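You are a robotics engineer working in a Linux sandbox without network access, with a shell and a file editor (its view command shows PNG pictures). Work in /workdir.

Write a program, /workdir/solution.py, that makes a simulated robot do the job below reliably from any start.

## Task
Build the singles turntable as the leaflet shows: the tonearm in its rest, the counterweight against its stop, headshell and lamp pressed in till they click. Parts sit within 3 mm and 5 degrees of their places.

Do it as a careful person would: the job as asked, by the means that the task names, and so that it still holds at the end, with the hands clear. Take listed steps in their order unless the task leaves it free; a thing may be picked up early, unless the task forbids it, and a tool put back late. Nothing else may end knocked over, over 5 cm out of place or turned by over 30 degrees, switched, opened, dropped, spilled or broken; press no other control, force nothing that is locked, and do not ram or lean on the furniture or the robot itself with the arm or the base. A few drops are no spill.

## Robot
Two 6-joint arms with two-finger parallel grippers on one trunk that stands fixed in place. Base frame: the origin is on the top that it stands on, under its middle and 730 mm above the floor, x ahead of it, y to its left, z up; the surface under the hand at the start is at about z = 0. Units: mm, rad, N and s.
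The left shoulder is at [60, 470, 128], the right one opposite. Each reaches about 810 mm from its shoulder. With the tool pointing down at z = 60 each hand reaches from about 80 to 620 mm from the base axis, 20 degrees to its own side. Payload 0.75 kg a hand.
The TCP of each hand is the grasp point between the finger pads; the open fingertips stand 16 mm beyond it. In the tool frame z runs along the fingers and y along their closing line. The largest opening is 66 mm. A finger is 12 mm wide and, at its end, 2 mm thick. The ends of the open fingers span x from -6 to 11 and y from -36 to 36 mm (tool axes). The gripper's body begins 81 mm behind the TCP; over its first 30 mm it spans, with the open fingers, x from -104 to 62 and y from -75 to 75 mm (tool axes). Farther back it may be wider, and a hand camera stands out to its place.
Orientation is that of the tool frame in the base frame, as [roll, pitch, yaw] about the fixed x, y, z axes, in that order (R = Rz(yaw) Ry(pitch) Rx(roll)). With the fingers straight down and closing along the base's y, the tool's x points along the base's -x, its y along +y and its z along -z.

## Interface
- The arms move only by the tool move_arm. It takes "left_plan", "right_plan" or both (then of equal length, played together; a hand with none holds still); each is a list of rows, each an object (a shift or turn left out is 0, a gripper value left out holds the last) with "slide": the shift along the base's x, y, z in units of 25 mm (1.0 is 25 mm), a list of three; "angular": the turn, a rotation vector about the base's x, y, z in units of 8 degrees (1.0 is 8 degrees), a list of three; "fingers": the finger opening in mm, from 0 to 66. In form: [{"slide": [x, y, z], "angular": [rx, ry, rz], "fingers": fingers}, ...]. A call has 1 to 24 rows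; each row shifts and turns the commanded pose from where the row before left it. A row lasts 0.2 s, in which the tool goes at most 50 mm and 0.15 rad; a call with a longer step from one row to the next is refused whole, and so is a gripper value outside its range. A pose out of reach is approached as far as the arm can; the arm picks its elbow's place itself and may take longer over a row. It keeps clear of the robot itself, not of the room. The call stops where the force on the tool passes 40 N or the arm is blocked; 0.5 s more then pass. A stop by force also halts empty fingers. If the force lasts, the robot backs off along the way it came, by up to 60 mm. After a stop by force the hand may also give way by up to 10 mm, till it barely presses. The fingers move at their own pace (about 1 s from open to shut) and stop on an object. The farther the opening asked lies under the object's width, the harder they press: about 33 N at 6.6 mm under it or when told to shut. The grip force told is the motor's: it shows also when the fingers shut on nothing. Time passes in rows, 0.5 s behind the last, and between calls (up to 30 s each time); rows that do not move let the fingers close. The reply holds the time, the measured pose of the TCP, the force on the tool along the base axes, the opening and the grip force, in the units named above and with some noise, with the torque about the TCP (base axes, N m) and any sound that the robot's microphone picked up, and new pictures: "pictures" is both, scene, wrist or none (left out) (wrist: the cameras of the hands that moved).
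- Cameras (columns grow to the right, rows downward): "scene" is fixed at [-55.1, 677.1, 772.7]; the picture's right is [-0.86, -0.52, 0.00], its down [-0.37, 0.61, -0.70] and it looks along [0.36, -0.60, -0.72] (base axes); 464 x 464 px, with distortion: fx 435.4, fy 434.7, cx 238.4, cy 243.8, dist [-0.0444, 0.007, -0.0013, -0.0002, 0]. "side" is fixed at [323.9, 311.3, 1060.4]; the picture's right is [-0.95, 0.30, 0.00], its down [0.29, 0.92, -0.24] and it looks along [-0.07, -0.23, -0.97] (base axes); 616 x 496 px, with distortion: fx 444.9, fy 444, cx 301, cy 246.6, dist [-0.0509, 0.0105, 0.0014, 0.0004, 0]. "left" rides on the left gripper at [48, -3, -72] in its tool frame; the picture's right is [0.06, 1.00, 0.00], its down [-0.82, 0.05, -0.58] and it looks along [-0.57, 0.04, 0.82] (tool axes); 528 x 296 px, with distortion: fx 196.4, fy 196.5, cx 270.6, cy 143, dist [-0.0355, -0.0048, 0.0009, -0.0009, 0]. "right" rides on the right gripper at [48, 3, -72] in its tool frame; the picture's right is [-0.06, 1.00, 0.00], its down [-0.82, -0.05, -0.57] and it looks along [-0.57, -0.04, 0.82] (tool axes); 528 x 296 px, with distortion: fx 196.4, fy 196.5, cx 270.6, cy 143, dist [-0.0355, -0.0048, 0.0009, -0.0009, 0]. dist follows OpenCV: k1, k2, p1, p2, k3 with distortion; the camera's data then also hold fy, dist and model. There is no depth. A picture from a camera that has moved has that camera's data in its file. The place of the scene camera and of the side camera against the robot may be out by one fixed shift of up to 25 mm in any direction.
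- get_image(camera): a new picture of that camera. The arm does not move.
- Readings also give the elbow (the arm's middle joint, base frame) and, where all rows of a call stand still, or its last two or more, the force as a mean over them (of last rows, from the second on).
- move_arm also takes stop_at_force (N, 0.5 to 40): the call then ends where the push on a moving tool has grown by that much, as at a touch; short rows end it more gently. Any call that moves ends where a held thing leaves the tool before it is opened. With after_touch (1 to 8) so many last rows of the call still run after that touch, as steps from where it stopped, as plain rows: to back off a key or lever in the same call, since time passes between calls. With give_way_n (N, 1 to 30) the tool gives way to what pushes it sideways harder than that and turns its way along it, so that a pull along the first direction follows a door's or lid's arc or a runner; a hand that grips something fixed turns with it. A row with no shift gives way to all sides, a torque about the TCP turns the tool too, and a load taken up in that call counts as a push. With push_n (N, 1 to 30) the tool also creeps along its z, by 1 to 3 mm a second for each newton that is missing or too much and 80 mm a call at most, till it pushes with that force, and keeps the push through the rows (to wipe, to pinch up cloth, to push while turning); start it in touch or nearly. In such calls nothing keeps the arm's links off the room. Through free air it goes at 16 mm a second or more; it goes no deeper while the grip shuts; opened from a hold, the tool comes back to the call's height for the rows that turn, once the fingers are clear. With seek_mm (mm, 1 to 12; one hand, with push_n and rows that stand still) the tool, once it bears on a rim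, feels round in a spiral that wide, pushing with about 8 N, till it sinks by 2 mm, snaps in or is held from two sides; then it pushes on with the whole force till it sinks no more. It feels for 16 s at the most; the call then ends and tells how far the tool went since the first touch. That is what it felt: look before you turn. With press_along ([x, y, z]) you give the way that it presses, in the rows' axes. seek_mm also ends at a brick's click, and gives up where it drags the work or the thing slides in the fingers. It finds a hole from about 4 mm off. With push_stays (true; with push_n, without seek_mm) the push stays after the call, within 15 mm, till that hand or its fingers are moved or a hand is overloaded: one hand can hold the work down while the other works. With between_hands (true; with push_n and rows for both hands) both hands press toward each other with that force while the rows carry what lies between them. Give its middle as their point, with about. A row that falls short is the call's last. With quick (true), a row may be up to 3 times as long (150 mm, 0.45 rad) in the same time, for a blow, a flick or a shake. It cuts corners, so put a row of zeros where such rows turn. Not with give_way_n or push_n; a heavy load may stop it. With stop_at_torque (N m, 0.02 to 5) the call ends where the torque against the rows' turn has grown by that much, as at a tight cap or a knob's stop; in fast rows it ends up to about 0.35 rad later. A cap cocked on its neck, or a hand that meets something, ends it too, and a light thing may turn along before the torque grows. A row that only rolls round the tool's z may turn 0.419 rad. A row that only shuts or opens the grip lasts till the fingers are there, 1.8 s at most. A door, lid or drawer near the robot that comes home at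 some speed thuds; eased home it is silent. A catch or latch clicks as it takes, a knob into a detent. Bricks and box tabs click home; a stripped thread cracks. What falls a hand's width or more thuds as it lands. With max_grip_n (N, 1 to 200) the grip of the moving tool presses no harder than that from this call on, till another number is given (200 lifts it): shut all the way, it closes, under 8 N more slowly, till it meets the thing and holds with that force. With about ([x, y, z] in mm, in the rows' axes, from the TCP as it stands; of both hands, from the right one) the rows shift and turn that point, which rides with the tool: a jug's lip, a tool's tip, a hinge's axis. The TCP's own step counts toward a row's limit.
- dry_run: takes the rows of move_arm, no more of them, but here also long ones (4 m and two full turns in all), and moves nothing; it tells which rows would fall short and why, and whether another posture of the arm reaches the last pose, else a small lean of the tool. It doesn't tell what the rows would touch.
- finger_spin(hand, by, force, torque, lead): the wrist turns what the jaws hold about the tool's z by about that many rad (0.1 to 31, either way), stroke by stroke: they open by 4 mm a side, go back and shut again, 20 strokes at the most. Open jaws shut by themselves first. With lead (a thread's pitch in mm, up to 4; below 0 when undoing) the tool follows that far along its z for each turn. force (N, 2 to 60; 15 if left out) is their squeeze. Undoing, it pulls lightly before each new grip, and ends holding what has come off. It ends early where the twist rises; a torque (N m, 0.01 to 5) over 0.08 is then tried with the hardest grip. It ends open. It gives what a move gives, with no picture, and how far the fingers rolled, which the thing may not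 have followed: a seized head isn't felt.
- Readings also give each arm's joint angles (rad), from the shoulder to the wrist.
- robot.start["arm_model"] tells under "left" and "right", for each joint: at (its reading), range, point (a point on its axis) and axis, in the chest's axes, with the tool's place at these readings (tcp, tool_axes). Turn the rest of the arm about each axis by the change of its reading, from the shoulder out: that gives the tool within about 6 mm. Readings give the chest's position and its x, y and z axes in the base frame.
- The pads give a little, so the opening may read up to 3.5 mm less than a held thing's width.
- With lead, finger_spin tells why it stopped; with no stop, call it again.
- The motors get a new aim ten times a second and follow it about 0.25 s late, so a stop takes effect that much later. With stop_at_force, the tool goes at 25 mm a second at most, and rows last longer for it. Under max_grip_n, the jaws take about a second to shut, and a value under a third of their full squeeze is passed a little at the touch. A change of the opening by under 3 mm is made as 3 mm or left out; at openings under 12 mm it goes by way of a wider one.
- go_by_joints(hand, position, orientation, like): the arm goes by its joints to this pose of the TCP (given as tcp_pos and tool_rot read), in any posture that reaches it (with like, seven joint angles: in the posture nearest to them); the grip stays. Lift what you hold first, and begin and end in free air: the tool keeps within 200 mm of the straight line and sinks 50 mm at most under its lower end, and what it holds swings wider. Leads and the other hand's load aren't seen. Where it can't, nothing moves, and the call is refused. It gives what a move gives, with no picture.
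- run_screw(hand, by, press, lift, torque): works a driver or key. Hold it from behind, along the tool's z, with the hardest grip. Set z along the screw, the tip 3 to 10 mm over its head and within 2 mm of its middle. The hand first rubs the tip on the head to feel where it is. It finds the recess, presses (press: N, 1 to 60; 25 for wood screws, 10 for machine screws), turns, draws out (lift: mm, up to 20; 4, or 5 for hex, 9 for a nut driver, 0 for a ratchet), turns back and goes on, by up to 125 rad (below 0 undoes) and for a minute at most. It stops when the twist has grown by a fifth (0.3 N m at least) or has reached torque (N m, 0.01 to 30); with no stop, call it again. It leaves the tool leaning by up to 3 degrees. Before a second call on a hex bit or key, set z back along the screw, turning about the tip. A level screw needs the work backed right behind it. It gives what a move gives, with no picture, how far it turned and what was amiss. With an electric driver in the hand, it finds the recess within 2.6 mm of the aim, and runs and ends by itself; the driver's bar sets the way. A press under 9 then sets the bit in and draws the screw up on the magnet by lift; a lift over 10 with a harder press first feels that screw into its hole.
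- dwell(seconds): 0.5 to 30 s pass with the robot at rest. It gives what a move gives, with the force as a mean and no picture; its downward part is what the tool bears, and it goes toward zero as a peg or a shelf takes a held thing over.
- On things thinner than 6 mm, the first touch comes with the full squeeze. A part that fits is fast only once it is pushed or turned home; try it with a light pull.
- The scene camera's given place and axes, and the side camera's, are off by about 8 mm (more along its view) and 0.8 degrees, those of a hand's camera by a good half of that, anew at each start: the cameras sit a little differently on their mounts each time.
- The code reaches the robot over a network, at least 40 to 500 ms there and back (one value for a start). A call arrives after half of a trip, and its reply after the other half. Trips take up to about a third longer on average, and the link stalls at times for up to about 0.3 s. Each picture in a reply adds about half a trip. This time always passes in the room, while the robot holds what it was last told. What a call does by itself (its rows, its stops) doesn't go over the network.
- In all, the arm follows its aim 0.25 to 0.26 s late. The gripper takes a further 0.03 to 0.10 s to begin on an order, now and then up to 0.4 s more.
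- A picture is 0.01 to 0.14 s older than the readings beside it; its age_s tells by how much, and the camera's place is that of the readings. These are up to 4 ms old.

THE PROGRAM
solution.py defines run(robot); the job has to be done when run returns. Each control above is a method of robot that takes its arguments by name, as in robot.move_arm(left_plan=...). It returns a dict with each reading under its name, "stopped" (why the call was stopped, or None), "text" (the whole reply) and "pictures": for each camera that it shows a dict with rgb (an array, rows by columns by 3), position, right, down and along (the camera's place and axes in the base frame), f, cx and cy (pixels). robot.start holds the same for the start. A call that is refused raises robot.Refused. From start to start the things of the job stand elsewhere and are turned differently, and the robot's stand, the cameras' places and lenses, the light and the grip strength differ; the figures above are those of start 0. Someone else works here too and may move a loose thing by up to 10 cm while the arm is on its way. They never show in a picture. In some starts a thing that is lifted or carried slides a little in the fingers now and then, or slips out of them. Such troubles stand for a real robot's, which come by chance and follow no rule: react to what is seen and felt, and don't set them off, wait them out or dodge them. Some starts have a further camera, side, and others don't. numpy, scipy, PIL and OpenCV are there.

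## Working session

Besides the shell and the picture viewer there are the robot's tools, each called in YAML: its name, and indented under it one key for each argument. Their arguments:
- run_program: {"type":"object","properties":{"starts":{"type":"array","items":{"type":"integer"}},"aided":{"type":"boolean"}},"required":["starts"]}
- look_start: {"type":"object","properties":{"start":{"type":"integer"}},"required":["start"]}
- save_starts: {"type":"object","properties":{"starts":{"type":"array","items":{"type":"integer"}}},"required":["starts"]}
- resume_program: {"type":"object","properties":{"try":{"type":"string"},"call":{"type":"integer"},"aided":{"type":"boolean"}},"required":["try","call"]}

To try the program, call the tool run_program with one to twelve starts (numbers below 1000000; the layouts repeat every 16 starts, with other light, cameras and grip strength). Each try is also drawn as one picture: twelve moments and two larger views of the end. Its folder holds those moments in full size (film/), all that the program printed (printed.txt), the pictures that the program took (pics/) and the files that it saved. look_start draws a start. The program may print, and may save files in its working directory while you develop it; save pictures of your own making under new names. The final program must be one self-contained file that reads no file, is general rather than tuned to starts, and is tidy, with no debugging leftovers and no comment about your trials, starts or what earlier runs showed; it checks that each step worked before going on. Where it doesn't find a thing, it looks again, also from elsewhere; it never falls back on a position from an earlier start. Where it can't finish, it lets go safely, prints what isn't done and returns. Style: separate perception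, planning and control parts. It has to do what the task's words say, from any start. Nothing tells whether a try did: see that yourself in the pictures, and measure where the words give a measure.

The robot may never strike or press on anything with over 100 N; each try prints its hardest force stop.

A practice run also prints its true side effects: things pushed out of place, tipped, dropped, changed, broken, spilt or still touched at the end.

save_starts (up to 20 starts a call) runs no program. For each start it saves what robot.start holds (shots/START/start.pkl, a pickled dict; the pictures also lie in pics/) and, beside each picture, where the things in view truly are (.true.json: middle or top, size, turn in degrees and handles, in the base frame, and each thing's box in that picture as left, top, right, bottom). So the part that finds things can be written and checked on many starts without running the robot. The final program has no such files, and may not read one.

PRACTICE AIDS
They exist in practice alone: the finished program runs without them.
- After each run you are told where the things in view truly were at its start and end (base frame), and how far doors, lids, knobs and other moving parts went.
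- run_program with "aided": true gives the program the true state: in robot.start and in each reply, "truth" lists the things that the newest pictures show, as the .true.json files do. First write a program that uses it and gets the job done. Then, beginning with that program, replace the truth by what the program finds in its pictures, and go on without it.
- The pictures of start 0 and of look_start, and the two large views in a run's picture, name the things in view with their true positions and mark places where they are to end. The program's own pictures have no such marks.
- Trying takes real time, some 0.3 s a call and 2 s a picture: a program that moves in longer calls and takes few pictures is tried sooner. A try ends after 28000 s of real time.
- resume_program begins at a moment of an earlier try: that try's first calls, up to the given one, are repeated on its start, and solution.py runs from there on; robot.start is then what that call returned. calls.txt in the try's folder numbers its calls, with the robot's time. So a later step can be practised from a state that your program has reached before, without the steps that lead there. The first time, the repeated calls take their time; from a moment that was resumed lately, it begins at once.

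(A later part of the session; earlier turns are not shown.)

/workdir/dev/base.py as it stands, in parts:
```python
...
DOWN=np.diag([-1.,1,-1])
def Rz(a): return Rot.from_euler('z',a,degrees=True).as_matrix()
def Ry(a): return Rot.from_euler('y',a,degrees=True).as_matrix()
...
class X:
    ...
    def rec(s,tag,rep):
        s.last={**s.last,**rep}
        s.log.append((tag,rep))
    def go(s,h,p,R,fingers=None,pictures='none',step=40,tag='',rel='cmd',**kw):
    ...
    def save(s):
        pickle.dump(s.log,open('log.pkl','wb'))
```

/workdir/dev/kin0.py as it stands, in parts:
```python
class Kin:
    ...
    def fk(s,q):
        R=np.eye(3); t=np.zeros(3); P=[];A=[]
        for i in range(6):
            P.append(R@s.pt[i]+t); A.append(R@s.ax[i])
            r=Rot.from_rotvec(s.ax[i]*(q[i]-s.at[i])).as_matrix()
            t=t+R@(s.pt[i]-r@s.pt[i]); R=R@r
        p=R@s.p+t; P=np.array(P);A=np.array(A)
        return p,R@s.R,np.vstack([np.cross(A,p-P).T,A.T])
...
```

View /workdir/pics/m.png

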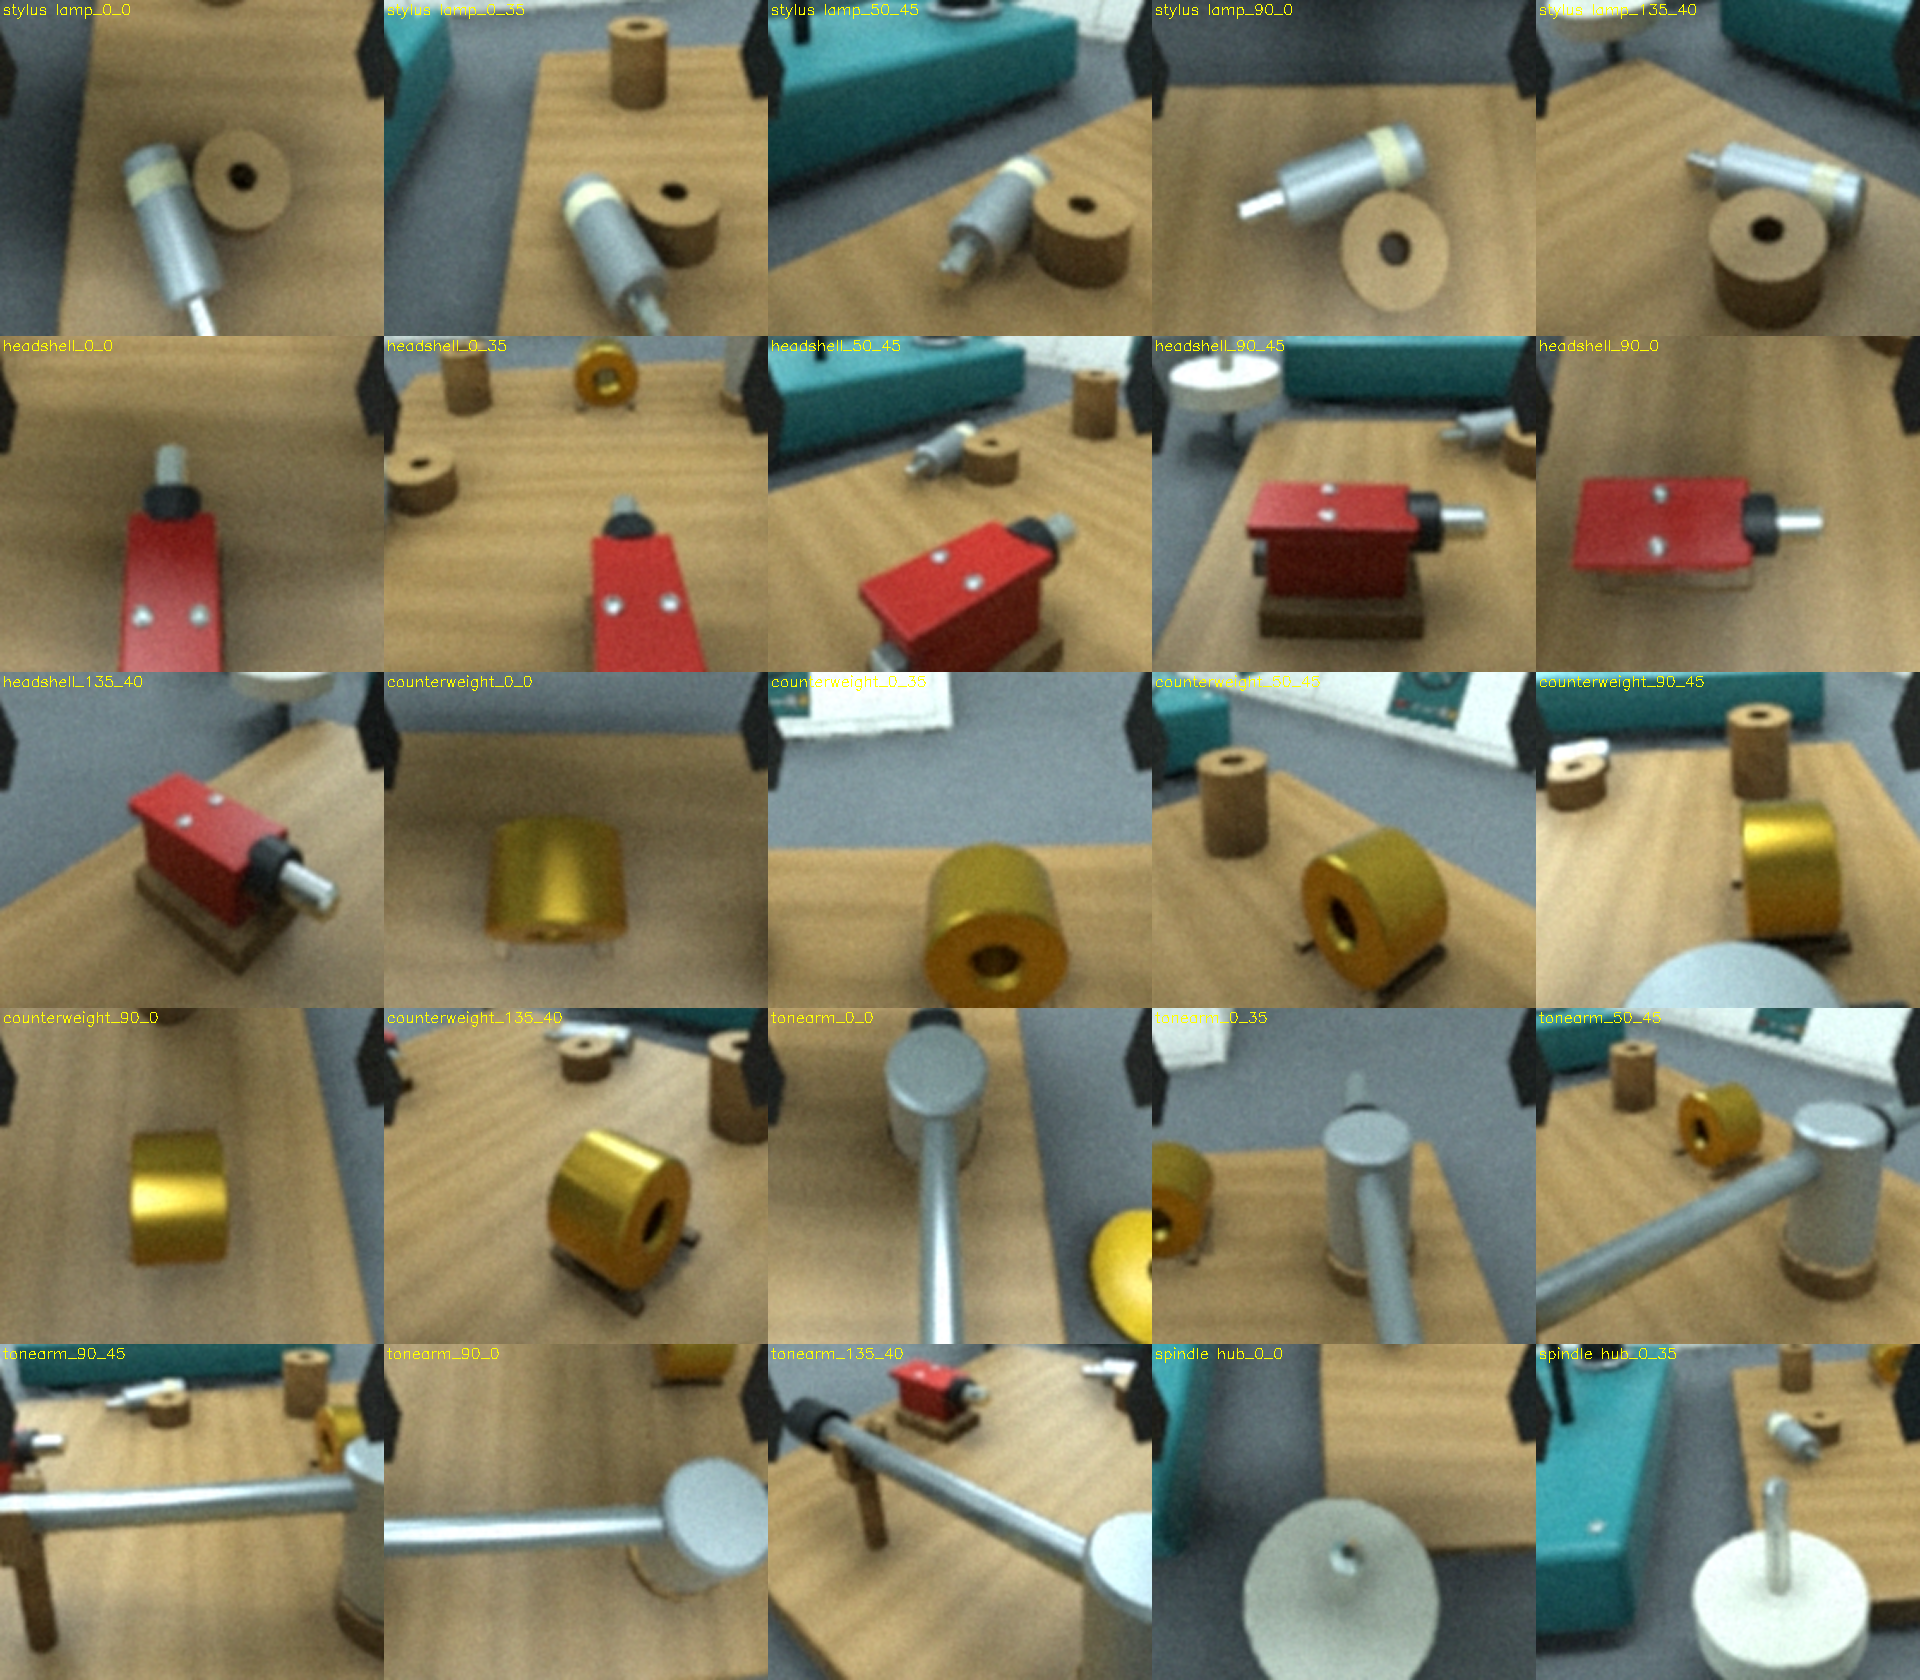

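View /workdir/pics/m2.png

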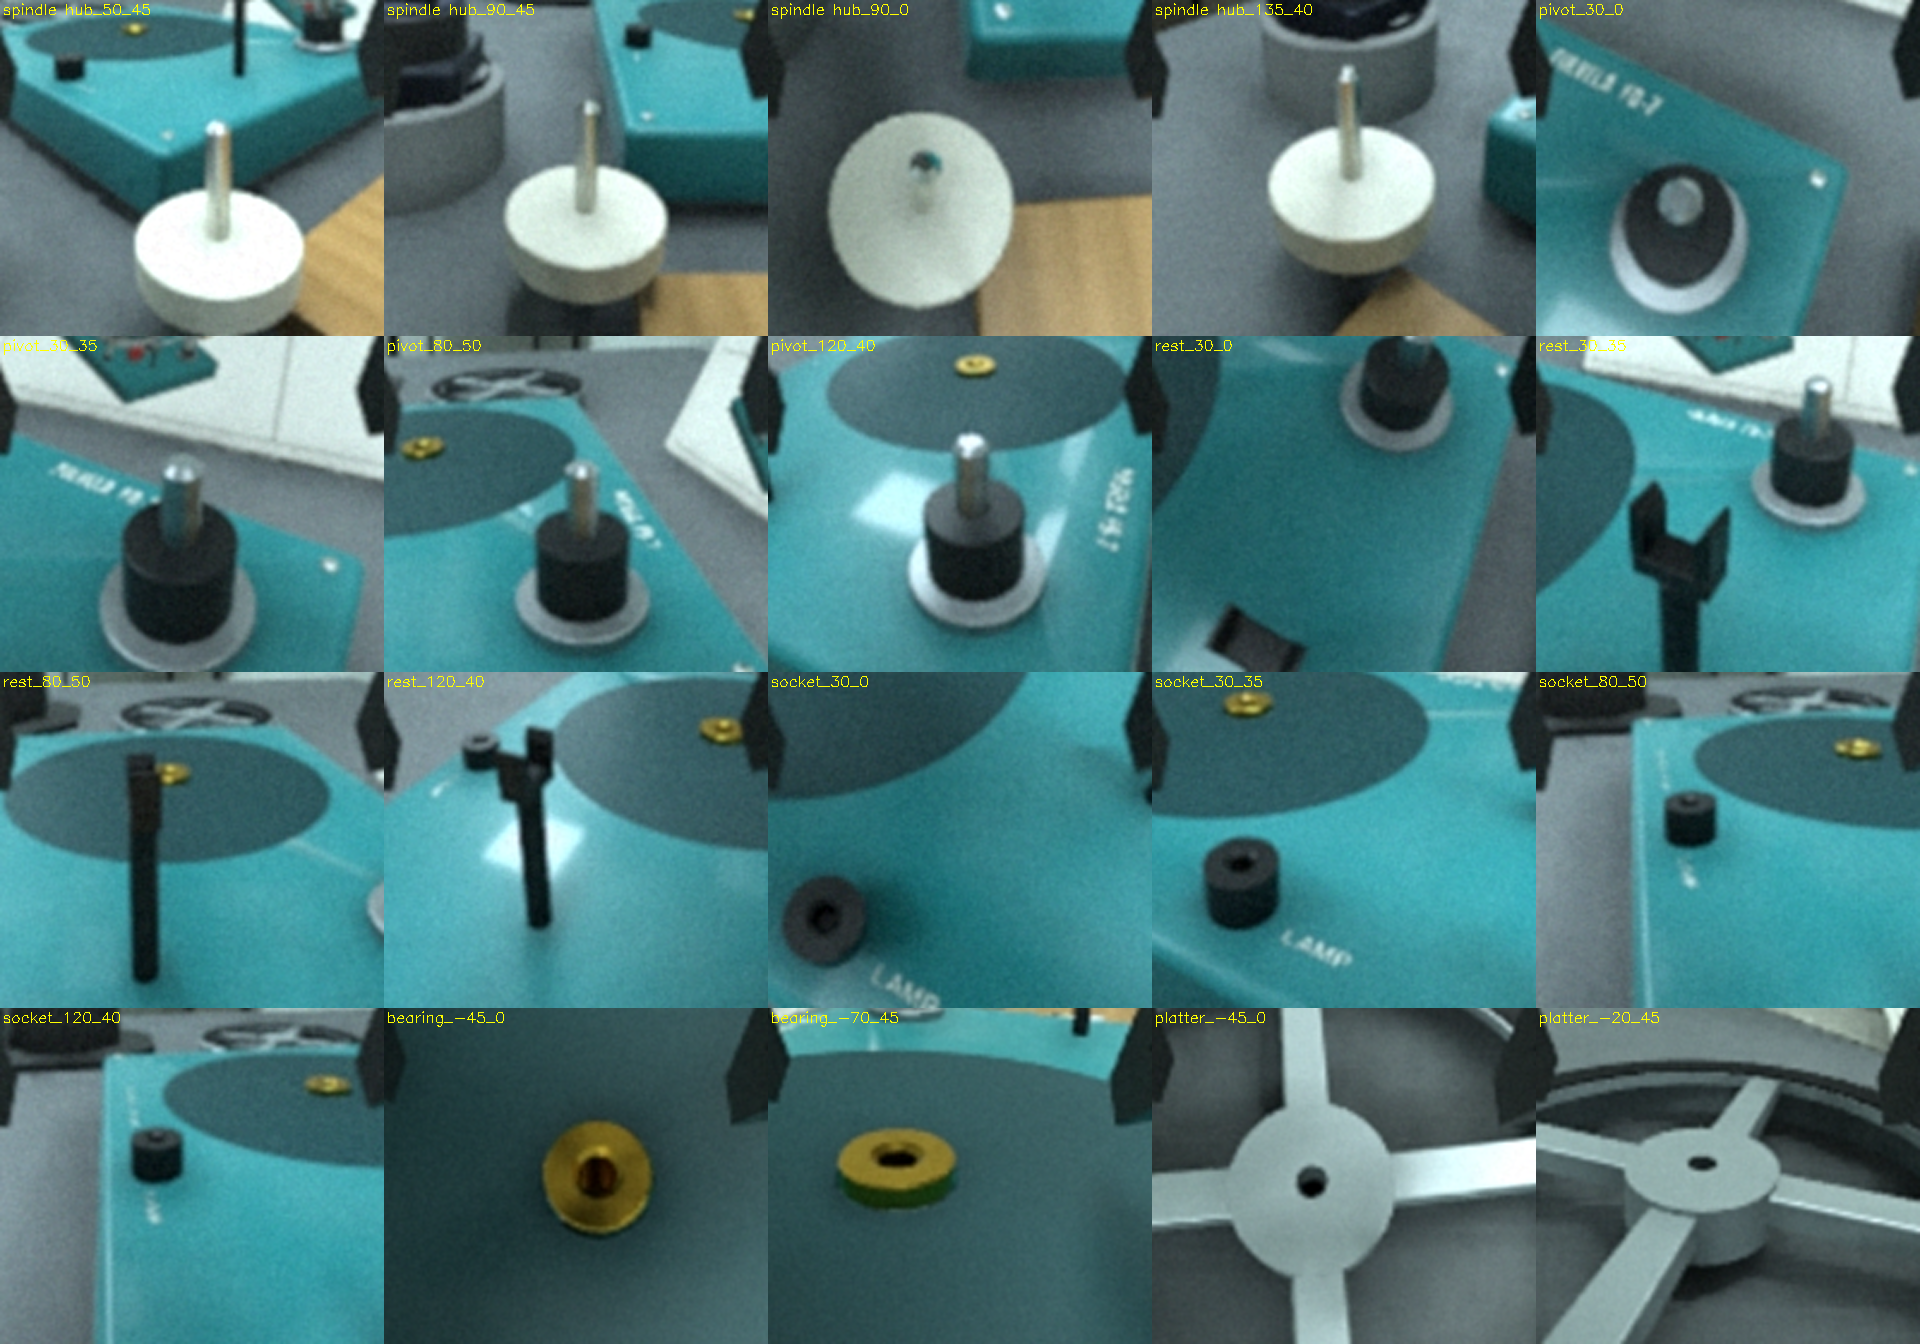

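```bash
cd /workdir; cat > dev/ortho.py <<'E'
import cv2,numpy as np
def proj(p,P):
    R=np.array([p['right'],p['down'],p['along']]); c=(P-p['position'])@R.T
    x=c[...,0]/c[...,2]; y=c[...,1]/c[...,2]; k1,k2,p1,p2,k3=p['dist']; r=x*x+y*y; g=1+k1*r+k2*r*r
    return np.stack([p['f']*(x*g+2*p1*x*y+p2*(r+2*x*x))+p['cx'],p['fy']*(y*g+p1*(r+2*y*y)+2*p2*x*y)+p['cy']],-1)
def ortho(p,c,z,half=170,s=2.8):
    g=np.arange(half,-half,-1/s); X,Y=np.meshgrid(g+c[0],g+c[1],indexing='ij')
    uv=proj(p,np.stack([X,Y,X*0+z],-1)).astype(np.float32)
    im=cv2.remap(p['rgb'][:,:,::-1].copy(),uv[...,0],uv[...,1],cv2.INTER_CUBIC)
    for v in range(-half//50*50+50,half,50):
        k=int((half-v)*s); cv2.line(im,(k,0),(k,9999),(0,255,255),1); cv2.line(im,(0,k),(9999,k),(0,255,255),1)
        cv2.putText(im,str(v),(k,12),0,0.45,(0,0,255)); cv2.putText(im,str(v),(0,k),0,0.45,(0,0,255))
    return im
E
python3 -c "
import cv2,glob,sys,pickle,numpy as np
sys.path.insert(0,'dev')
from ortho import *
L=pickle.load(open('runs/005_start1/log.pkl','rb'))
ps=[p for tag,r in L for c,p in r['pictures'].items() if not tag]
print(len(ps),[p['position'] for p in ps])
cv2.imwrite('pics/m.png',np.hstack([ortho(ps[0],(225,-205),16),ortho(ps[1],(225,100),36)]))
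"
cat > dev/fric.py <<'E'
import sys,pickle,re
exec(open('dev/base.py').read()); exec(open('dev/kin0.py').read())
np.set_printoptions(precision=3,suppress=True,linewidth=200)
L=pickle.load(open('runs/005_start1/log.pkl','rb')); st=pickle.load(open('shots/1/start.pkl','rb'))
K={h:Kin(st,h) for h in('left','right')}
prev=None
for tag,r in L[:30]:
    h='right'; q=np.array(r[h+'_joint angles'])[K[h].idx]
    p,R,J=K[h].fk(q)
    F=np.r_[r[h+'_ft_force'],np.array(r[h+'_ft_torque'])*1000]
    print(q, p-r[h+'_tcp_pos'], 'tau',J.T@F/1000, np.sign(np.round(q-prev,2)) if prev is not None else '')
    prev=q
E
python3 dev/fric.py
```

```text
4 [array([ 255.1, -245. ,  271.9]), array([213.9, 237.8, 306.7]), array([-173.2,  581. ,  786.7]), array([248.5, 401.4, 336. ])]
[0.883 0.168 1.342 0.005 1.642 0.88 ] [0.228 0.483 0.305] tau [-0.022  0.674  1.332 -0.057  0.467  0.02 ] 
[ 0.742 -0.089  1.768  0.003  1.48   0.742] [-0.552 -0.254  0.074] tau [-0.036 -0.069 -2.147 -0.06  -1.232  0.042] [-1. -1.  1.  0. -1. -1.]
[ 0.946 -0.044  1.77   0.003  1.414  0.949] [ 0.358 -0.087  0.495] tau [ 0.016  0.313  2.476 -0.003  1.689 -0.019] [ 1.  1.  0.  0. -1.  1.]
[1.127 0.162 1.852 0.002 1.115 1.129] [ 0.232 -0.06  -0.021] tau [ 0.155 -0.921 -0.703  0.116  0.124  0.031] [ 1.  1.  1.  0. -1.  1.]
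[ 1.326  0.08   1.899 -0.325  1.117  1.463] [-0.161  0.04   0.315] tau [ 0.018  0.23  -2.342 -0.226 -1.77   0.062] [ 1. -1.  1. -1.  0.  1.]
[ 1.532  0.119  2.051 -0.716  1.059  1.925] [ 0.31  -0.116  0.207] tau [-0.2   -1.188 -1.076 -0.428  0.208  0.026] [ 1.  1.  1. -1. -1.  1.]
[ 1.538 -0.113  2.258 -0.86   0.845  1.646] [-0.319  0.326 -0.123] tau [ 1.301  0.079 -2.1   -0.14  -1.224  0.068] [ 1. -1.  1. -1. -1. -1.]
[ 1.415 -0.199  2.546 -1.328  0.38   1.719] [ 0.079 -0.135  0.311] tau [ 1.091 -0.012 -2.712 -0.322 -0.916  0.026] [-1. -1.  1. -1. -1.  1.]
[ 1.225 -0.155  2.169 -0.082  0.731  0.033] [ 0.107 -0.089 -0.154] tau [ 0.295  0.492  2.393  0.101  1.14  -0.044] [-1.  1. -1.  1.  1. -1.]
[ 1.182  0.192  1.824  0.021  1.131 -0.396] [-0.422 -0.012  0.315] tau [-0.081  0.592  2.768 -0.096  1.451 -0.003] [-1.  1. -1.  1.  1. -1.]
[ 0.976  0.061  1.932  0.386  1.072 -1.15 ] [-0.204  0.248  0.586] tau [-0.674 -0.021 -2.708  0.126 -1.979 -0.018] [-1. -1.  1.  1. -1. -1.]
[ 0.749  0.155  2.04   0.785  1.138 -2.026] [-0.052  0.078  0.305] tau [-0.064 -0.995 -0.692  0.174 -0.042 -0.028] [-1.  1.  1.  1.  1. -1.]
[ 0.937 -0.209  2.239  0.415  0.876 -0.426] [-0.003  0.099  0.1  ] tau [-0.922  0.077 -2.231  0.019 -1.312  0.013] [ 1. -1.  1. -1. -1.  1.]
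[ 1.168 -0.15   2.236 -0.005  1.038  1.171] [0.214 0.545 0.086] tau [-0.1    0.132  1.98  -0.033  0.979  0.012] [ 1.  1.  0. -1.  1.  1.]
[ 1.429 -0.234  2.232 -0.333  1.136  1.564] [0.15  0.674 0.57 ] tau [-0.187  1.344  1.533  0.258 -0.138  0.026] [ 1. -1.  0. -1.  1.  1.]
[ 1.696 -0.129  2.344 -0.693  1.114  2.073] [ 0.11  -0.275 -0.042] tau [-0.169 -0.809 -0.658 -0.307  0.169 -0.   ] [ 1.  1.  1. -1. -1.  1.]
[ 1.749 -0.396  2.496 -0.826  1.011  1.768] [ 0.295 -0.178 -0.12 ] tau [ 0.417  0.059 -2.005 -0.453 -0.939  0.084] [ 1. -1.  1. -1. -1. -1.]
[ 1.656 -0.527  2.779 -1.126  0.585  1.667] [ 0.339 -0.354 -0.331] tau [ 0.892 -0.196 -2.027 -0.259 -0.953  0.052] [-1. -1.  1. -1. -1. -1.]
[ 1.204 -0.75   2.747  0.075  0.377 -0.093] [ 0.094  0.034 -0.437] tau [ 0.143  1.091  1.507 -0.028  0.272 -0.043] [-1. -1. -1.  1. -1. -1.]
[ 0.773 -0.539  2.773  1.126  0.614 -1.679] [ 0.156 -0.14  -0.126] tau [ 0.101 -0.8   -1.026  0.206  0.041 -0.058] [-1.  1.  1.  1.  1. -1.]
[ 1.079 -0.449  2.416  0.274  0.841 -0.635] [-0.386  0.179 -0.176] tau [-0.132  0.358  1.72  -0.217  0.708  0.022] [ 1.  1. -1. -1.  1.  1.]
[ 1.236 -0.106  2.189  0.023  1.056 -0.342] [-0.447 -0.345 -0.237] tau [0.045 0.39  2.348 0.044 1.128 0.026] [ 1.  1. -1. -1.  1.  1.]
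[ 0.97  -0.269  2.258  0.386  1.068 -1.155] [0.071 0.258 0.419] tau [-0.169  0.048 -2.267  0.274 -1.68  -0.048] [-1. -1.  1.  1.  1. -1.]
[ 0.67  -0.131  2.375  0.771  1.15  -2.114] [ 0.251 -0.149  0.015] tau [ 0.001 -0.907 -1.208  0.398 -0.174 -0.045] [-1.  1.  1.  1.  1. -1.]
[ 0.717 -0.229  2.251  0.461  0.972 -0.649] [0.08  0.289 0.683] tau [-0.356  1.341  1.177 -0.413  0.124  0.002] [ 1. -1. -1. -1. -1.  1.]
[0.801 0.094 1.944 0.    1.091 0.801] [ 0.344 -0.314  0.529] tau [-0.004  0.525  2.605  0.107  1.308  0.071] [ 1.  1. -1. -1.  1.  1.]
[ 0.974 -0.066  2.042 -0.288  1.025  1.105] [ 0.317 -0.107  0.232] tau [ 0.199 -0.02  -2.323 -0.131 -1.296  0.044] [ 1. -1.  1. -1. -1.  1.]
[ 1.192 -0.084  2.285 -0.789  0.853  1.705] [-0.013  0.233  0.249] tau [-0.053 -0.906 -1.786 -0.462 -0.281  0.059] [ 1. -1.  1. -1. -1.  1.]
[ 1.082 -0.335  2.433 -0.744  0.583  1.182] [0.181 0.192 0.533] tau [ 0.778  0.212 -1.772 -0.179 -0.957 -0.027] [-1. -1.  1.  1. -1. -1.]
[ 0.827 -0.363  2.634  0.162  0.096 -0.162] [-0.452 -0.153 -0.433] tau [ 0.199 -0.608 -1.757  0.    -0.54  -0.02 ] [-1. -1.  1.  1. -1. -1.]
```

View /workdir/pics/m.png

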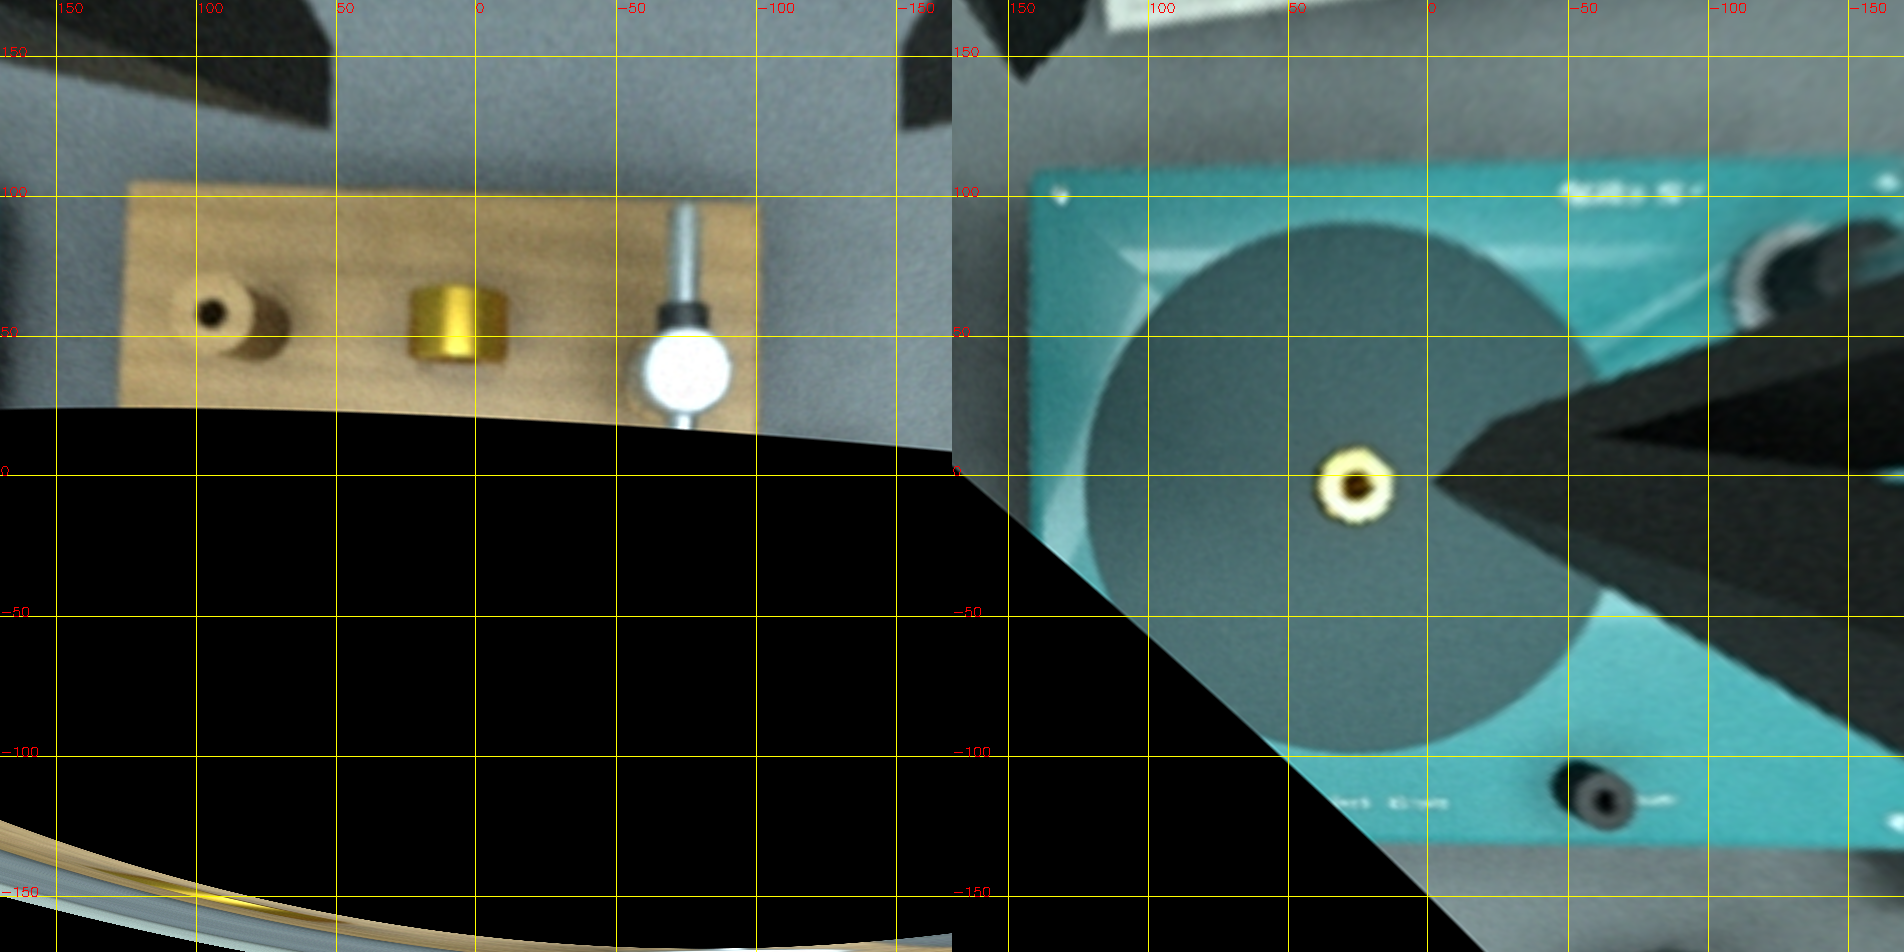

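```bash
mkdir -p /workdir/src; cd /workdir; cat > src/00_head.py <<'E'
"""Assemble the singles turntable with two arms and their hand cameras.

The file has five parts: geometry, the models of the things, perception, planning and control,
followed by the job itself. Lengths are in mm, forces in N, angles in rad unless a name says otherwise.
"""
import itertools
import re
from dataclasses import dataclass

import cv2
import numpy as np
from scipy import ndimage
from scipy.spatial import ConvexHull
from scipy.spatial.transform import Rotation

E
cat > src/10_geometry.py <<'E'
# ======================================================================================
# Geometry
# ======================================================================================

X, Y, Z = np.eye(3)


def unit(v):
    v = np.asarray(v, float)
    return v / np.maximum(np.linalg.norm(v, axis=-1, keepdims=True), 1e-12)


def skew(v):
    return np.array([[0, -v[2], v[1]], [v[2], 0, -v[0]], [-v[1], v[0], 0]], float)


def rot(vector):
    """The rotation matrix of a rotation vector."""
    return cv2.Rodrigues(np.asarray(vector, float))[0]


def rotvec(matrix):
    return Rotation.from_matrix(matrix).as_rotvec()


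def turn(axis, degrees):
    return rot(unit(axis) * np.radians(degrees))


def degrees_between(a, b):
    return float(np.degrees(np.arccos(np.clip(unit(a) @ unit(b), -1, 1))))


def swing(a, b):
    """The least rotation that takes direction a to direction b."""
    a, b = unit(a), unit(b)
    axis = np.cross(a, b)
    if np.linalg.norm(axis) < 1e-9:
        axis = np.cross(a, X if abs(a[0]) < 0.9 else Y)
    return turn(axis, degrees_between(a, b))


def bearing(v):
    """The compass direction of a vector, in degrees from x toward y."""
    return float(np.degrees(np.arctan2(v[1], v[0])))


def heading(degrees):
    return turn(Z, degrees) @ X


class Pose:
    """A rigid placement: rotation R, then shift t."""

    def __init__(self, R=None, t=(0, 0, 0)):
        self.R = np.eye(3) if R is None else np.asarray(R, float)
        self.t = np.array(t, float)

    def __matmul__(self, other):
        return Pose(self.R @ other.R, self.R @ other.t + self.t)

    def __call__(self, points):
        return np.asarray(points, float) @ self.R.T + self.t

    @property
    def inv(self):
        return Pose(self.R.T, -self.R.T @ self.t)

    def moved(self, shift):
        return Pose(self.R, self.t + shift)

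    def nudged(self, step):
        """Shifted by step[:3] and turned by step[3:] about its own origin, both in the outer axes."""
        return Pose(rot(step[3:]) @ self.R, self.t + step[:3])

    def step_to(self, other):
        return np.r_[other.t - self.t, rotvec(other.R @ self.R.T)]

    def toward(self, other, share):
        return self.nudged(self.step_to(other) * share)


class Cone:
    """A solid frustum from point a (radius ra) to point b (radius rb)."""

    def __init__(self, a, b, ra, rb, material, trust=1.0):
        self.a = np.array(a, float)
        self.length = float(np.linalg.norm(np.subtract(b, a)))
        self.axes = swing(Z, np.subtract(b, a))
        self.ra, self.rb, self.material, self.trust = ra, rb, material, trust
        self.slope = (rb - ra) / self.length
        self.centre = (self.a + b) / 2
        self.reach = float(np.hypot(self.length / 2, max(ra, rb)))

    def at(self, keys):
        """Surface points for rows of (angle, share of the length, unused)."""
        radius = self.ra + (self.rb - self.ra) * keys[:, 1]
        local = np.c_[radius * np.cos(keys[:, 0]), radius * np.sin(keys[:, 0]), self.length * keys[:, 1]]
        return local @ self.axes.T + self.a

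    def outline(self, eye, spacing):
        """Keys and tangents of points along both rims and the two silhouette lines."""
        eye = (eye - self.a) @ self.axes
        keys, tangents = [], []
        for end, radius in ((0, self.ra), (1, self.rb))[self.length < 0.3:]:
            angles = np.linspace(0, 2 * np.pi, max(8, int(2 * np.pi * radius / spacing)), endpoint=False)
            keys.append(np.c_[angles, np.full_like(angles, end), 0 * angles])
            tangents.append(np.c_[-np.sin(angles), np.cos(angles), 0 * angles])
        cosine = (self.ra + self.slope * eye[2]) / max(np.hypot(eye[0], eye[1]), 1e-6)
        if abs(cosine) < 1 and self.length > 2:
            count = max(1, int(self.length / spacing))
            shares = (np.arange(count) + 0.5) / count
            for sign in (-1, 1):
                angle = np.arctan2(eye[1], eye[0]) + sign * np.arccos(cosine)
                keys.append(np.c_[np.full(count, angle), shares, 0 * shares])
                tangents.append(np.tile([self.slope * np.cos(angle), self.slope * np.sin(angle), 1], (count, 1)))
        return np.vstack(keys), unit(np.vstack(tangents)) @ self.axes.T

    def hit(self, eye, rays):
        """The distance along each ray to the solid (inf for a miss) and the normal there."""
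        o, d = (eye - self.a) @ self.axes, rays @ self.axes
        r = self.ra + self.slope * o[2]
        a = d[:, 0] ** 2 + d[:, 1] ** 2 - (self.slope * d[:, 2]) ** 2
        b = o[0] * d[:, 0] + o[1] * d[:, 1] - r * self.slope * d[:, 2]
        with np.errstate(all="ignore"):
            side = (-b - np.sqrt(b * b - a * (o[0] ** 2 + o[1] ** 2 - r * r))) / a
            height = o[2] + side * d[:, 2]
            side = np.where((height >= 0) & (height <= self.length) & (side > 0), side, np.inf)
            upper = o[2] > self.length / 2
            cap = (self.length * upper - o[2]) / d[:, 2]
            inside = np.hypot(o[0] + cap * d[:, 0], o[1] + cap * d[:, 1]) <= (self.rb if upper else self.ra)
            cap = np.where(inside & (cap > 0), cap, np.inf)
        distance = np.minimum(side, cap)
        p = o + d * np.where(np.isfinite(distance), distance, 0)[:, None]
        normal = unit(np.c_[p[:, :2], -self.slope * np.hypot(p[:, 0], p[:, 1])])
        normal[cap < side] = Z if upper else -Z
        return distance, normal @ self.axes.T

    def distance(self, points):
        """About how far the points lie outside the solid."""
        p = (points - self.a) @ self.axes
        along = np.abs(p[:, 2] - self.length / 2) - self.length / 2
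        across = np.hypot(p[:, 0], p[:, 1]) - (self.ra + self.slope * np.clip(p[:, 2], 0, self.length))
        return np.hypot(np.maximum(along, 0), np.maximum(across, 0)) + np.minimum(np.maximum(along, across), 0)

    def lowest(self, up):
        """The least value of point . up over the solid."""
        along = up @ self.axes[:, 2]
        across = np.sqrt(max(0.0, 1 - along ** 2))
        return self.a @ up + min(-self.ra * across, self.length * along - self.rb * across)


class Hull:
    """A convex solid given by its corners."""

    def __init__(self, corners, material, trust=1.0):
        self.corners, self.material, self.trust = np.array(corners, float), material, trust
        hull = ConvexHull(self.corners)
        self.planes = np.unique(np.round(hull.equations, 6), axis=0)
        self.edges = sorted({tuple(sorted(np.delete(face, k)))
                             for face, plane, others in zip(hull.simplices, hull.equations, hull.neighbors)
                             for k in range(3) if plane[:3] @ hull.equations[others[k], :3] < 0.97})
        self.centre = self.corners.mean(0)
        self.reach = float(np.linalg.norm(self.corners - self.centre, axis=1).max())

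    def at(self, keys):
        """Edge points for rows of (corner, corner, share of the way)."""
        a, b = self.corners[keys[:, 0].astype(int)], self.corners[keys[:, 1].astype(int)]
        return a + (b - a) * keys[:, 2:]

    def outline(self, eye, spacing):
        keys, tangents = [], []
        for i, j in self.edges:
            edge = self.corners[j] - self.corners[i]
            count = max(1, int(np.linalg.norm(edge) / spacing))
            keys.append(np.c_[np.full(count, i), np.full(count, j), (np.arange(count) + 0.5) / count])
            tangents.append(np.tile(unit(edge), (count, 1)))
        return np.vstack(keys), np.vstack(tangents)

    def hit(self, eye, rays):
        slant = rays @ self.planes[:, :3].T
        slant[slant == 0] = 1e-12
        crossing = -(self.planes[:, :3] @ eye + self.planes[:, 3]) / slant
        entries = np.where(slant < 0, crossing, -np.inf)
        enter, leave = entries.max(1), np.where(slant > 0, crossing, np.inf).min(1)
        return np.where((enter <= leave) & (enter > 0), enter, np.inf), self.planes[entries.argmax(1), :3]

    def distance(self, points):
        return (points @ self.planes[:, :3].T + self.planes[:, 3]).max(1)

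    def lowest(self, up):
        return float((self.corners @ up).min())


def rod(axis, through, start, end, radius, material, trust=1.0, end_radius=None):
    """A cylinder (or frustum) along an axis through a point."""
    through = np.asarray(through, float)
    return Cone(through + axis * start, through + axis * end, radius,
                radius if end_radius is None else end_radius, material, trust)


def box(xs, ys, zs, material, trust=1.0):
    return Hull(list(itertools.product(xs, ys, zs)), material, trust)


E
cat > src/30_camera.py <<'E'
# ======================================================================================
# Perception
# ======================================================================================

class Picture:
    """One camera picture with its lens; pixels are (column, row)."""

    def __init__(self, data):
        self.rgb = np.asarray(data["rgb"], np.float32)
        self.size = np.array(self.rgb.shape[1::-1])
        self.focal = np.array([data["f"], data.get("fy", data["f"])], float)
        self.middle = np.array([data["cx"], data["cy"]], float)
        self.distortion = np.array(data.get("dist", np.zeros(5)), float)
        self.told = Pose(Rotation.from_matrix(np.c_[data["right"], data["down"], data["along"]]).as_matrix(),
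                         data["position"])
        self.smooth = cv2.GaussianBlur(self.rgb, (0, 0), 0.6)
        self.cast = np.zeros(3)

    def _distort(self, p):
        k1, k2, p1, p2, k3 = self.distortion
        x, y = p[..., 0], p[..., 1]
        r2 = np.minimum(x * x + y * y, 3.2)
        gain = 1 + r2 * (k1 + r2 * (k2 + r2 * k3))
        return np.stack([x * gain + 2 * p1 * x * y + p2 * (r2 + 2 * x * x),
                         y * gain + p1 * (r2 + 2 * y * y) + 2 * p2 * x * y], -1)

    def project(self, points):
        """Pixels of points in the camera's frame."""
        return self._distort(points[..., :2] / np.maximum(points[..., 2:], 1.0)) * self.focal + self.middle

    def rays(self, pixels):
        """Unit rays in the camera's frame."""
        seen = (np.asarray(pixels, float) - self.middle) / self.focal
        p = seen.copy()
        for _ in range(8):
            p += seen - self._distort(p)
        return unit(np.concatenate([p, np.ones_like(p[..., :1])], -1))

    def holds(self, pixels, margin=0):
        return np.all((pixels >= margin) & (pixels <= self.size - 1 - margin), -1)

    def sample(self, pixels):
        grid = np.asarray(pixels, np.float32).reshape(len(pixels), -1, 2)
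        colours = cv2.remap(self.smooth, grid, None, cv2.INTER_CUBIC, borderMode=cv2.BORDER_REPLICATE)
        return colours.reshape(np.shape(pixels)[:-1] + (3,))

    def tones(self, colours):
        """Lightness, red against green and yellow against blue, on a log scale and free of the cast."""
        r, g, b = np.moveaxis(np.log(np.maximum(colours, 0) + 14), -1, 0)
        return np.stack([(r + g + b) / 3, r - g, (r + g) / 2 - b], -1) - self.cast


@dataclass
class Hits:
    distance: np.ndarray
    owner: np.ndarray       # the index of the thing that a ray meets, -1 for the table
    material: np.ndarray
    normal: np.ndarray


def cast(things, eye, rays):
    """Follow rays from the eye to the first of the things, given as (solids, pose), or to the table."""
    hits = Hits(np.where(rays[:, 2] < -0.02, -eye[2] / np.minimum(rays[:, 2], -0.02), 1e4), np.full(len(rays), -1),
                np.full(len(rays), TABLE), np.tile(Z, (len(rays), 1)))
    for index, (solids, pose) in enumerate(things):
        origin, local = pose.inv(eye), rays @ pose.R
        for solid in solids:
            offset = solid.centre - origin
            clear = offset @ offset - solid.reach ** 2
            near = np.flatnonzero(local @ offset > np.sqrt(clear)) if clear > 0 else np.arange(len(rays))
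            if len(near):
                distance, normal = solid.hit(origin, local[near])
                first = distance < hits.distance[near]
                near = near[first]
                hits.distance[near], hits.owner[near], hits.material[near] = distance[first], index, solid.material
                hits.normal[near] = normal[first] @ pose.R.T
    return hits


def likeness(tones, material):
    """The log likelihood of tones under a material (or an array of materials that fits their shape)."""
    miss = np.einsum("...ij,...j->...i", TONE_WHITENING[material], tones - TONE_MEAN[material])
    return TONE_PEAK[material] - 4 * np.log1p((miss ** 2).sum(-1) / 5)


def measure_cast(picture, things, camera):
    """Set the picture's exposure and colour cast from the large surfaces that it should show."""
    pixels = np.mgrid[4:picture.size[0]:9, 4:picture.size[1]:9].reshape(2, -1).T
    hits = cast(things, camera.t, picture.rays(pixels) @ camera.R.T)
    plain = np.isin(hits.material, (TABLE, TEAL, MAT, WOOD)) & (hits.distance < 3 * camera.t[2] + 150)
    if plain.sum() > 30:
        picture.cast = np.zeros(3)
        miss = picture.tones(picture.sample(pixels[plain])) - TONE_MEAN[hits.material[plain]]
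        estimate = np.median(miss, 0)
        for _ in range(5):
            weights = np.exp(-0.5 * (((miss - estimate) / (0.3, 0.08, 0.08)) ** 2).sum(1)) + 1e-9
            estimate = weights @ miss / weights.sum()
        picture.cast = np.clip(estimate, (-0.9, -0.25, -0.3), (0.9, 0.25, 0.3))


class Edges:
    """The visible edge points of some things, each with the edges in the picture that may belong to it."""

    CANDIDATES = 4

    def __init__(self, picture, things, camera, wanted, search, spacing=3.5):
        self.picture = picture
        self._collect(things, camera, wanted, spacing)
        if len(self.owner):
            self._keep_visible(things, camera)
        if len(self.owner):
            self._search(int(np.ceil(search)))

    def _select(self, keep):
        for name, value in vars(self).items():
            if isinstance(value, np.ndarray):
                setattr(self, name, value[keep])

    def _collect(self, things, camera, wanted, spacing):
        picture, rows = self.picture, [np.zeros((0, 19))]
        for index in wanted:
            solids, pose = things[index]
            seen = camera.inv @ pose
            eye = seen.inv.t
            for number, solid in enumerate(solids):
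                centre = seen(solid.centre)
                if solid.trust == 0 or unit(centre)[2] * np.linalg.norm(centre) + solid.reach < 0.45 * np.linalg.norm(centre):
                    continue
                distance = max(np.linalg.norm(centre) - 0.4 * solid.reach, 60)
                keys, tangents = solid.outline(eye, spacing * distance / picture.focal[0] * (1 + solid.reach / 120))
                local = solid.at(keys)
                points = seen(local)
                pixels = picture.project(points)
                along = picture.project(points + 0.05 * tangents @ seen.R.T) - pixels
                good = picture.holds(pixels, 4) & (points[:, 2] > 15)
                good &= np.linalg.norm(along, axis=1) * points[:, 2] > 0.01 * picture.focal[0]
                label = np.tile([index, number, solid.trust], (len(keys), 1))
                rows.append(np.c_[label, keys, local, pose(local), points, pixels, unit(along)][good])
        rows = np.vstack(rows)
        self.owner, self.solid, self.trust = rows[:, 0].astype(int), rows[:, 1].astype(int), rows[:, 2]
        self.keys, self.local, self.world, self.seen = rows[:, 3:6], rows[:, 6:9], rows[:, 9:12], rows[:, 12:15]
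        self.pixel, self.normal = rows[:, 15:17], rows[:, 17:19] @ [[0, 1], [-1, 0]]

    def _keep_visible(self, things, camera):
        depth = cast(things, camera.t, unit(self.world - camera.t)).distance
        self._select(depth > np.linalg.norm(self.seen, axis=1) - 0.6)
        if not len(self.owner):
            return
        offsets = np.array([-2.6, -0.6, 0.6, 2.6])
        beside = self.pixel[:, None] + offsets[:, None] * self.normal[:, None]
        hits = cast(things, camera.t, self.picture.rays(beside.reshape(-1, 2)) @ camera.R.T)
        material, depth = hits.material.reshape(-1, 4), hits.distance.reshape(-1, 4)
        normal = hits.normal.reshape(-1, 4, 3)
        self.sides = material[:, 1:3]
        contrast = self.sides[:, 0] != self.sides[:, 1]
        folded = (normal[:, 1] * normal[:, 2]).sum(1) < 0.8
        stepped = np.abs(depth[:, 1] - depth[:, 2]) > 0.1 * depth[:, 1]
        narrow = (material[:, 0] != material[:, 1]) | (material[:, 2] != material[:, 3])
        self.trust = self.trust * np.where(contrast, 1, 0.3) * np.where(narrow, 0.3, 1)
        self._select((contrast | folded | stepped) & (material != UNKNOWN).all(1))

    def _search(self, search):
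        """Find the strongest changes of colour along each point's normal that have the right colours on both sides."""
        offsets = np.arange(-search - 3, search + 3.1, 0.5)
        line = self.pixel[:, None] + offsets[:, None] * self.normal[:, None]
        along = (self.normal @ [[0, -1], [1, 0]])[:, None]
        colours = sum(self.picture.sample(line + k * along) for k in (-1, 0, 1)) / 3
        change = colours[:, 7:-5] - colours[:, 5:-7]
        lightness = change.mean(-1, keepdims=True)
        strength = np.sqrt(lightness[..., 0] ** 2 + 4 * ((change - lightness) ** 2).mean(-1))
        tones = self.picture.tones(colours)
        before, after = tones[:, 2:-10], tones[:, 10:-2]
        first, second = self.sides[:, :1], self.sides[:, 1:]
        fit = [likeness(side, material) for side in (before, after) for material in (first, second)]
        plausible = np.exp(0.25 * (np.minimum(fit[0] + 2, 0) + np.minimum(fit[3] + 2, 0)))
        polarity = 1 / (1 + np.exp(np.clip(fit[1] + fit[2] - fit[0] - fit[3], -20, 20) / 2))
        score = strength ** 2 / (strength ** 2 + 7 ** 2) * plausible * np.minimum(1.4 * polarity, 1)
        left, middle, right = strength[:, :-2], strength[:, 1:-1], strength[:, 2:]
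        peak = (middle > left) & (middle >= right) & self.picture.holds(line[:, 7:-7], 1)
        score = np.where(peak, score[:, 1:-1] * (middle / (strength.max(1, keepdims=True) + 1e-6)) ** 0.3, 0)
        place = offsets[7:-7] + 0.25 * (left - right) / np.minimum(left + right - 2 * middle, -1e-6)
        best = np.argsort(-score, 1)[:, :self.CANDIDATES]
        self.score = np.take_along_axis(score, best, 1)
        self.offset = np.where(self.score > 0, np.take_along_axis(place, best, 1), 0)

    def slopes(self, camera):
        """How far each point moves along its normal, in pixels, per mm that it moves in the world."""
        steps = self.picture.project(self.seen[:, None] + 0.01 * np.eye(3)) - self.pixel[:, None]
        return np.einsum("nij,nj->ni", steps, self.normal) @ camera.R.T / 0.01

    def assign(self, expected, blur):
        """Given how far each point is thought to be off: how far its edge lies, and how sure that match is."""
        weights = self.score * np.exp(-0.5 * ((self.offset - expected[:, None]) / np.reshape(blur, (-1, 1))) ** 2)
        total = weights.sum(1)
        return (weights ** 2 * self.offset).sum(1) / ((weights ** 2).sum(1) + 1e-30), total / (total + 0.15)


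E
cat > dev/model0.py <<'E'
(TABLE,TEAL,MAT,BLACK,SILVER,STEEL,BRASS,WOOD,RED,YELLOW,WHITE,BAND,FINGER,UNKNOWN)=range(14)
def _t(rgb):
    r,g,b=np.log(np.array(rgb,float)+14); return [(r+g+b)/3,r-g,(r+g)/2-b]
_T=[((100,110,115),(.3,.05,.06)),((45,145,150),(.35,.2,.1)),((55,92,98),(.25,.1,.08)),((30,33,36),(.3,.07,.07)),((160,172,176),(.35,.06,.07)),((150,160,160),(.45,.12,.14)),((160,125,25),(.4,.15,.35)),((150,120,78),(.4,.08,.12)),((165,30,35),(.35,.3,.2)),((225,185,35),(.3,.1,.3)),((205,212,195),(.25,.05,.07)),((205,210,160),(.25,.06,.1)),((28,30,30),(.3,.06,.06)),((100,100,100),(1,.5,.5))]
TONE_MEAN=np.array([_t(a) for a,b in _T]); TONE_WHITENING=np.array([np.diag(1/np.array(b)) for a,b in _T]); TONE_PEAK=np.zeros(14)
E
cat dev/base.py dev/kin0.py > solution.py; cat >> solution.py <<'E'
def run(robot):
    x=X(robot)
    x.go('left',[300,350,300],Rz(0)@Ry(-55)@DOWN)
    x.go('right',[300,-300,300],Rz(0)@Ry(-55)@DOWN)
    for g in (66,50,36,20,8,0):
        rep=robot.move_arm(left_plan=[{'fingers':g}]+[{}]*2,right_plan=[{'fingers':g}]+[{}]*2,pictures='wrist'); x.rec(f'g{g}',rep)
        print(g,rep['left_finger_gap'],rep['right_finger_gap'],rep['left_grasp_force'],list(rep['pictures']))
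    print(robot.dry_run(right_plan=[{'slide':[-10,10,-4]}]))
    print(robot.dry_run(right_plan=[{'slide':[-1,1,-1]}]))
    r=robot.get_image(camera='right'); print(r.keys(), r['text'])
    x.save()
E
```

```text
(no output)
```

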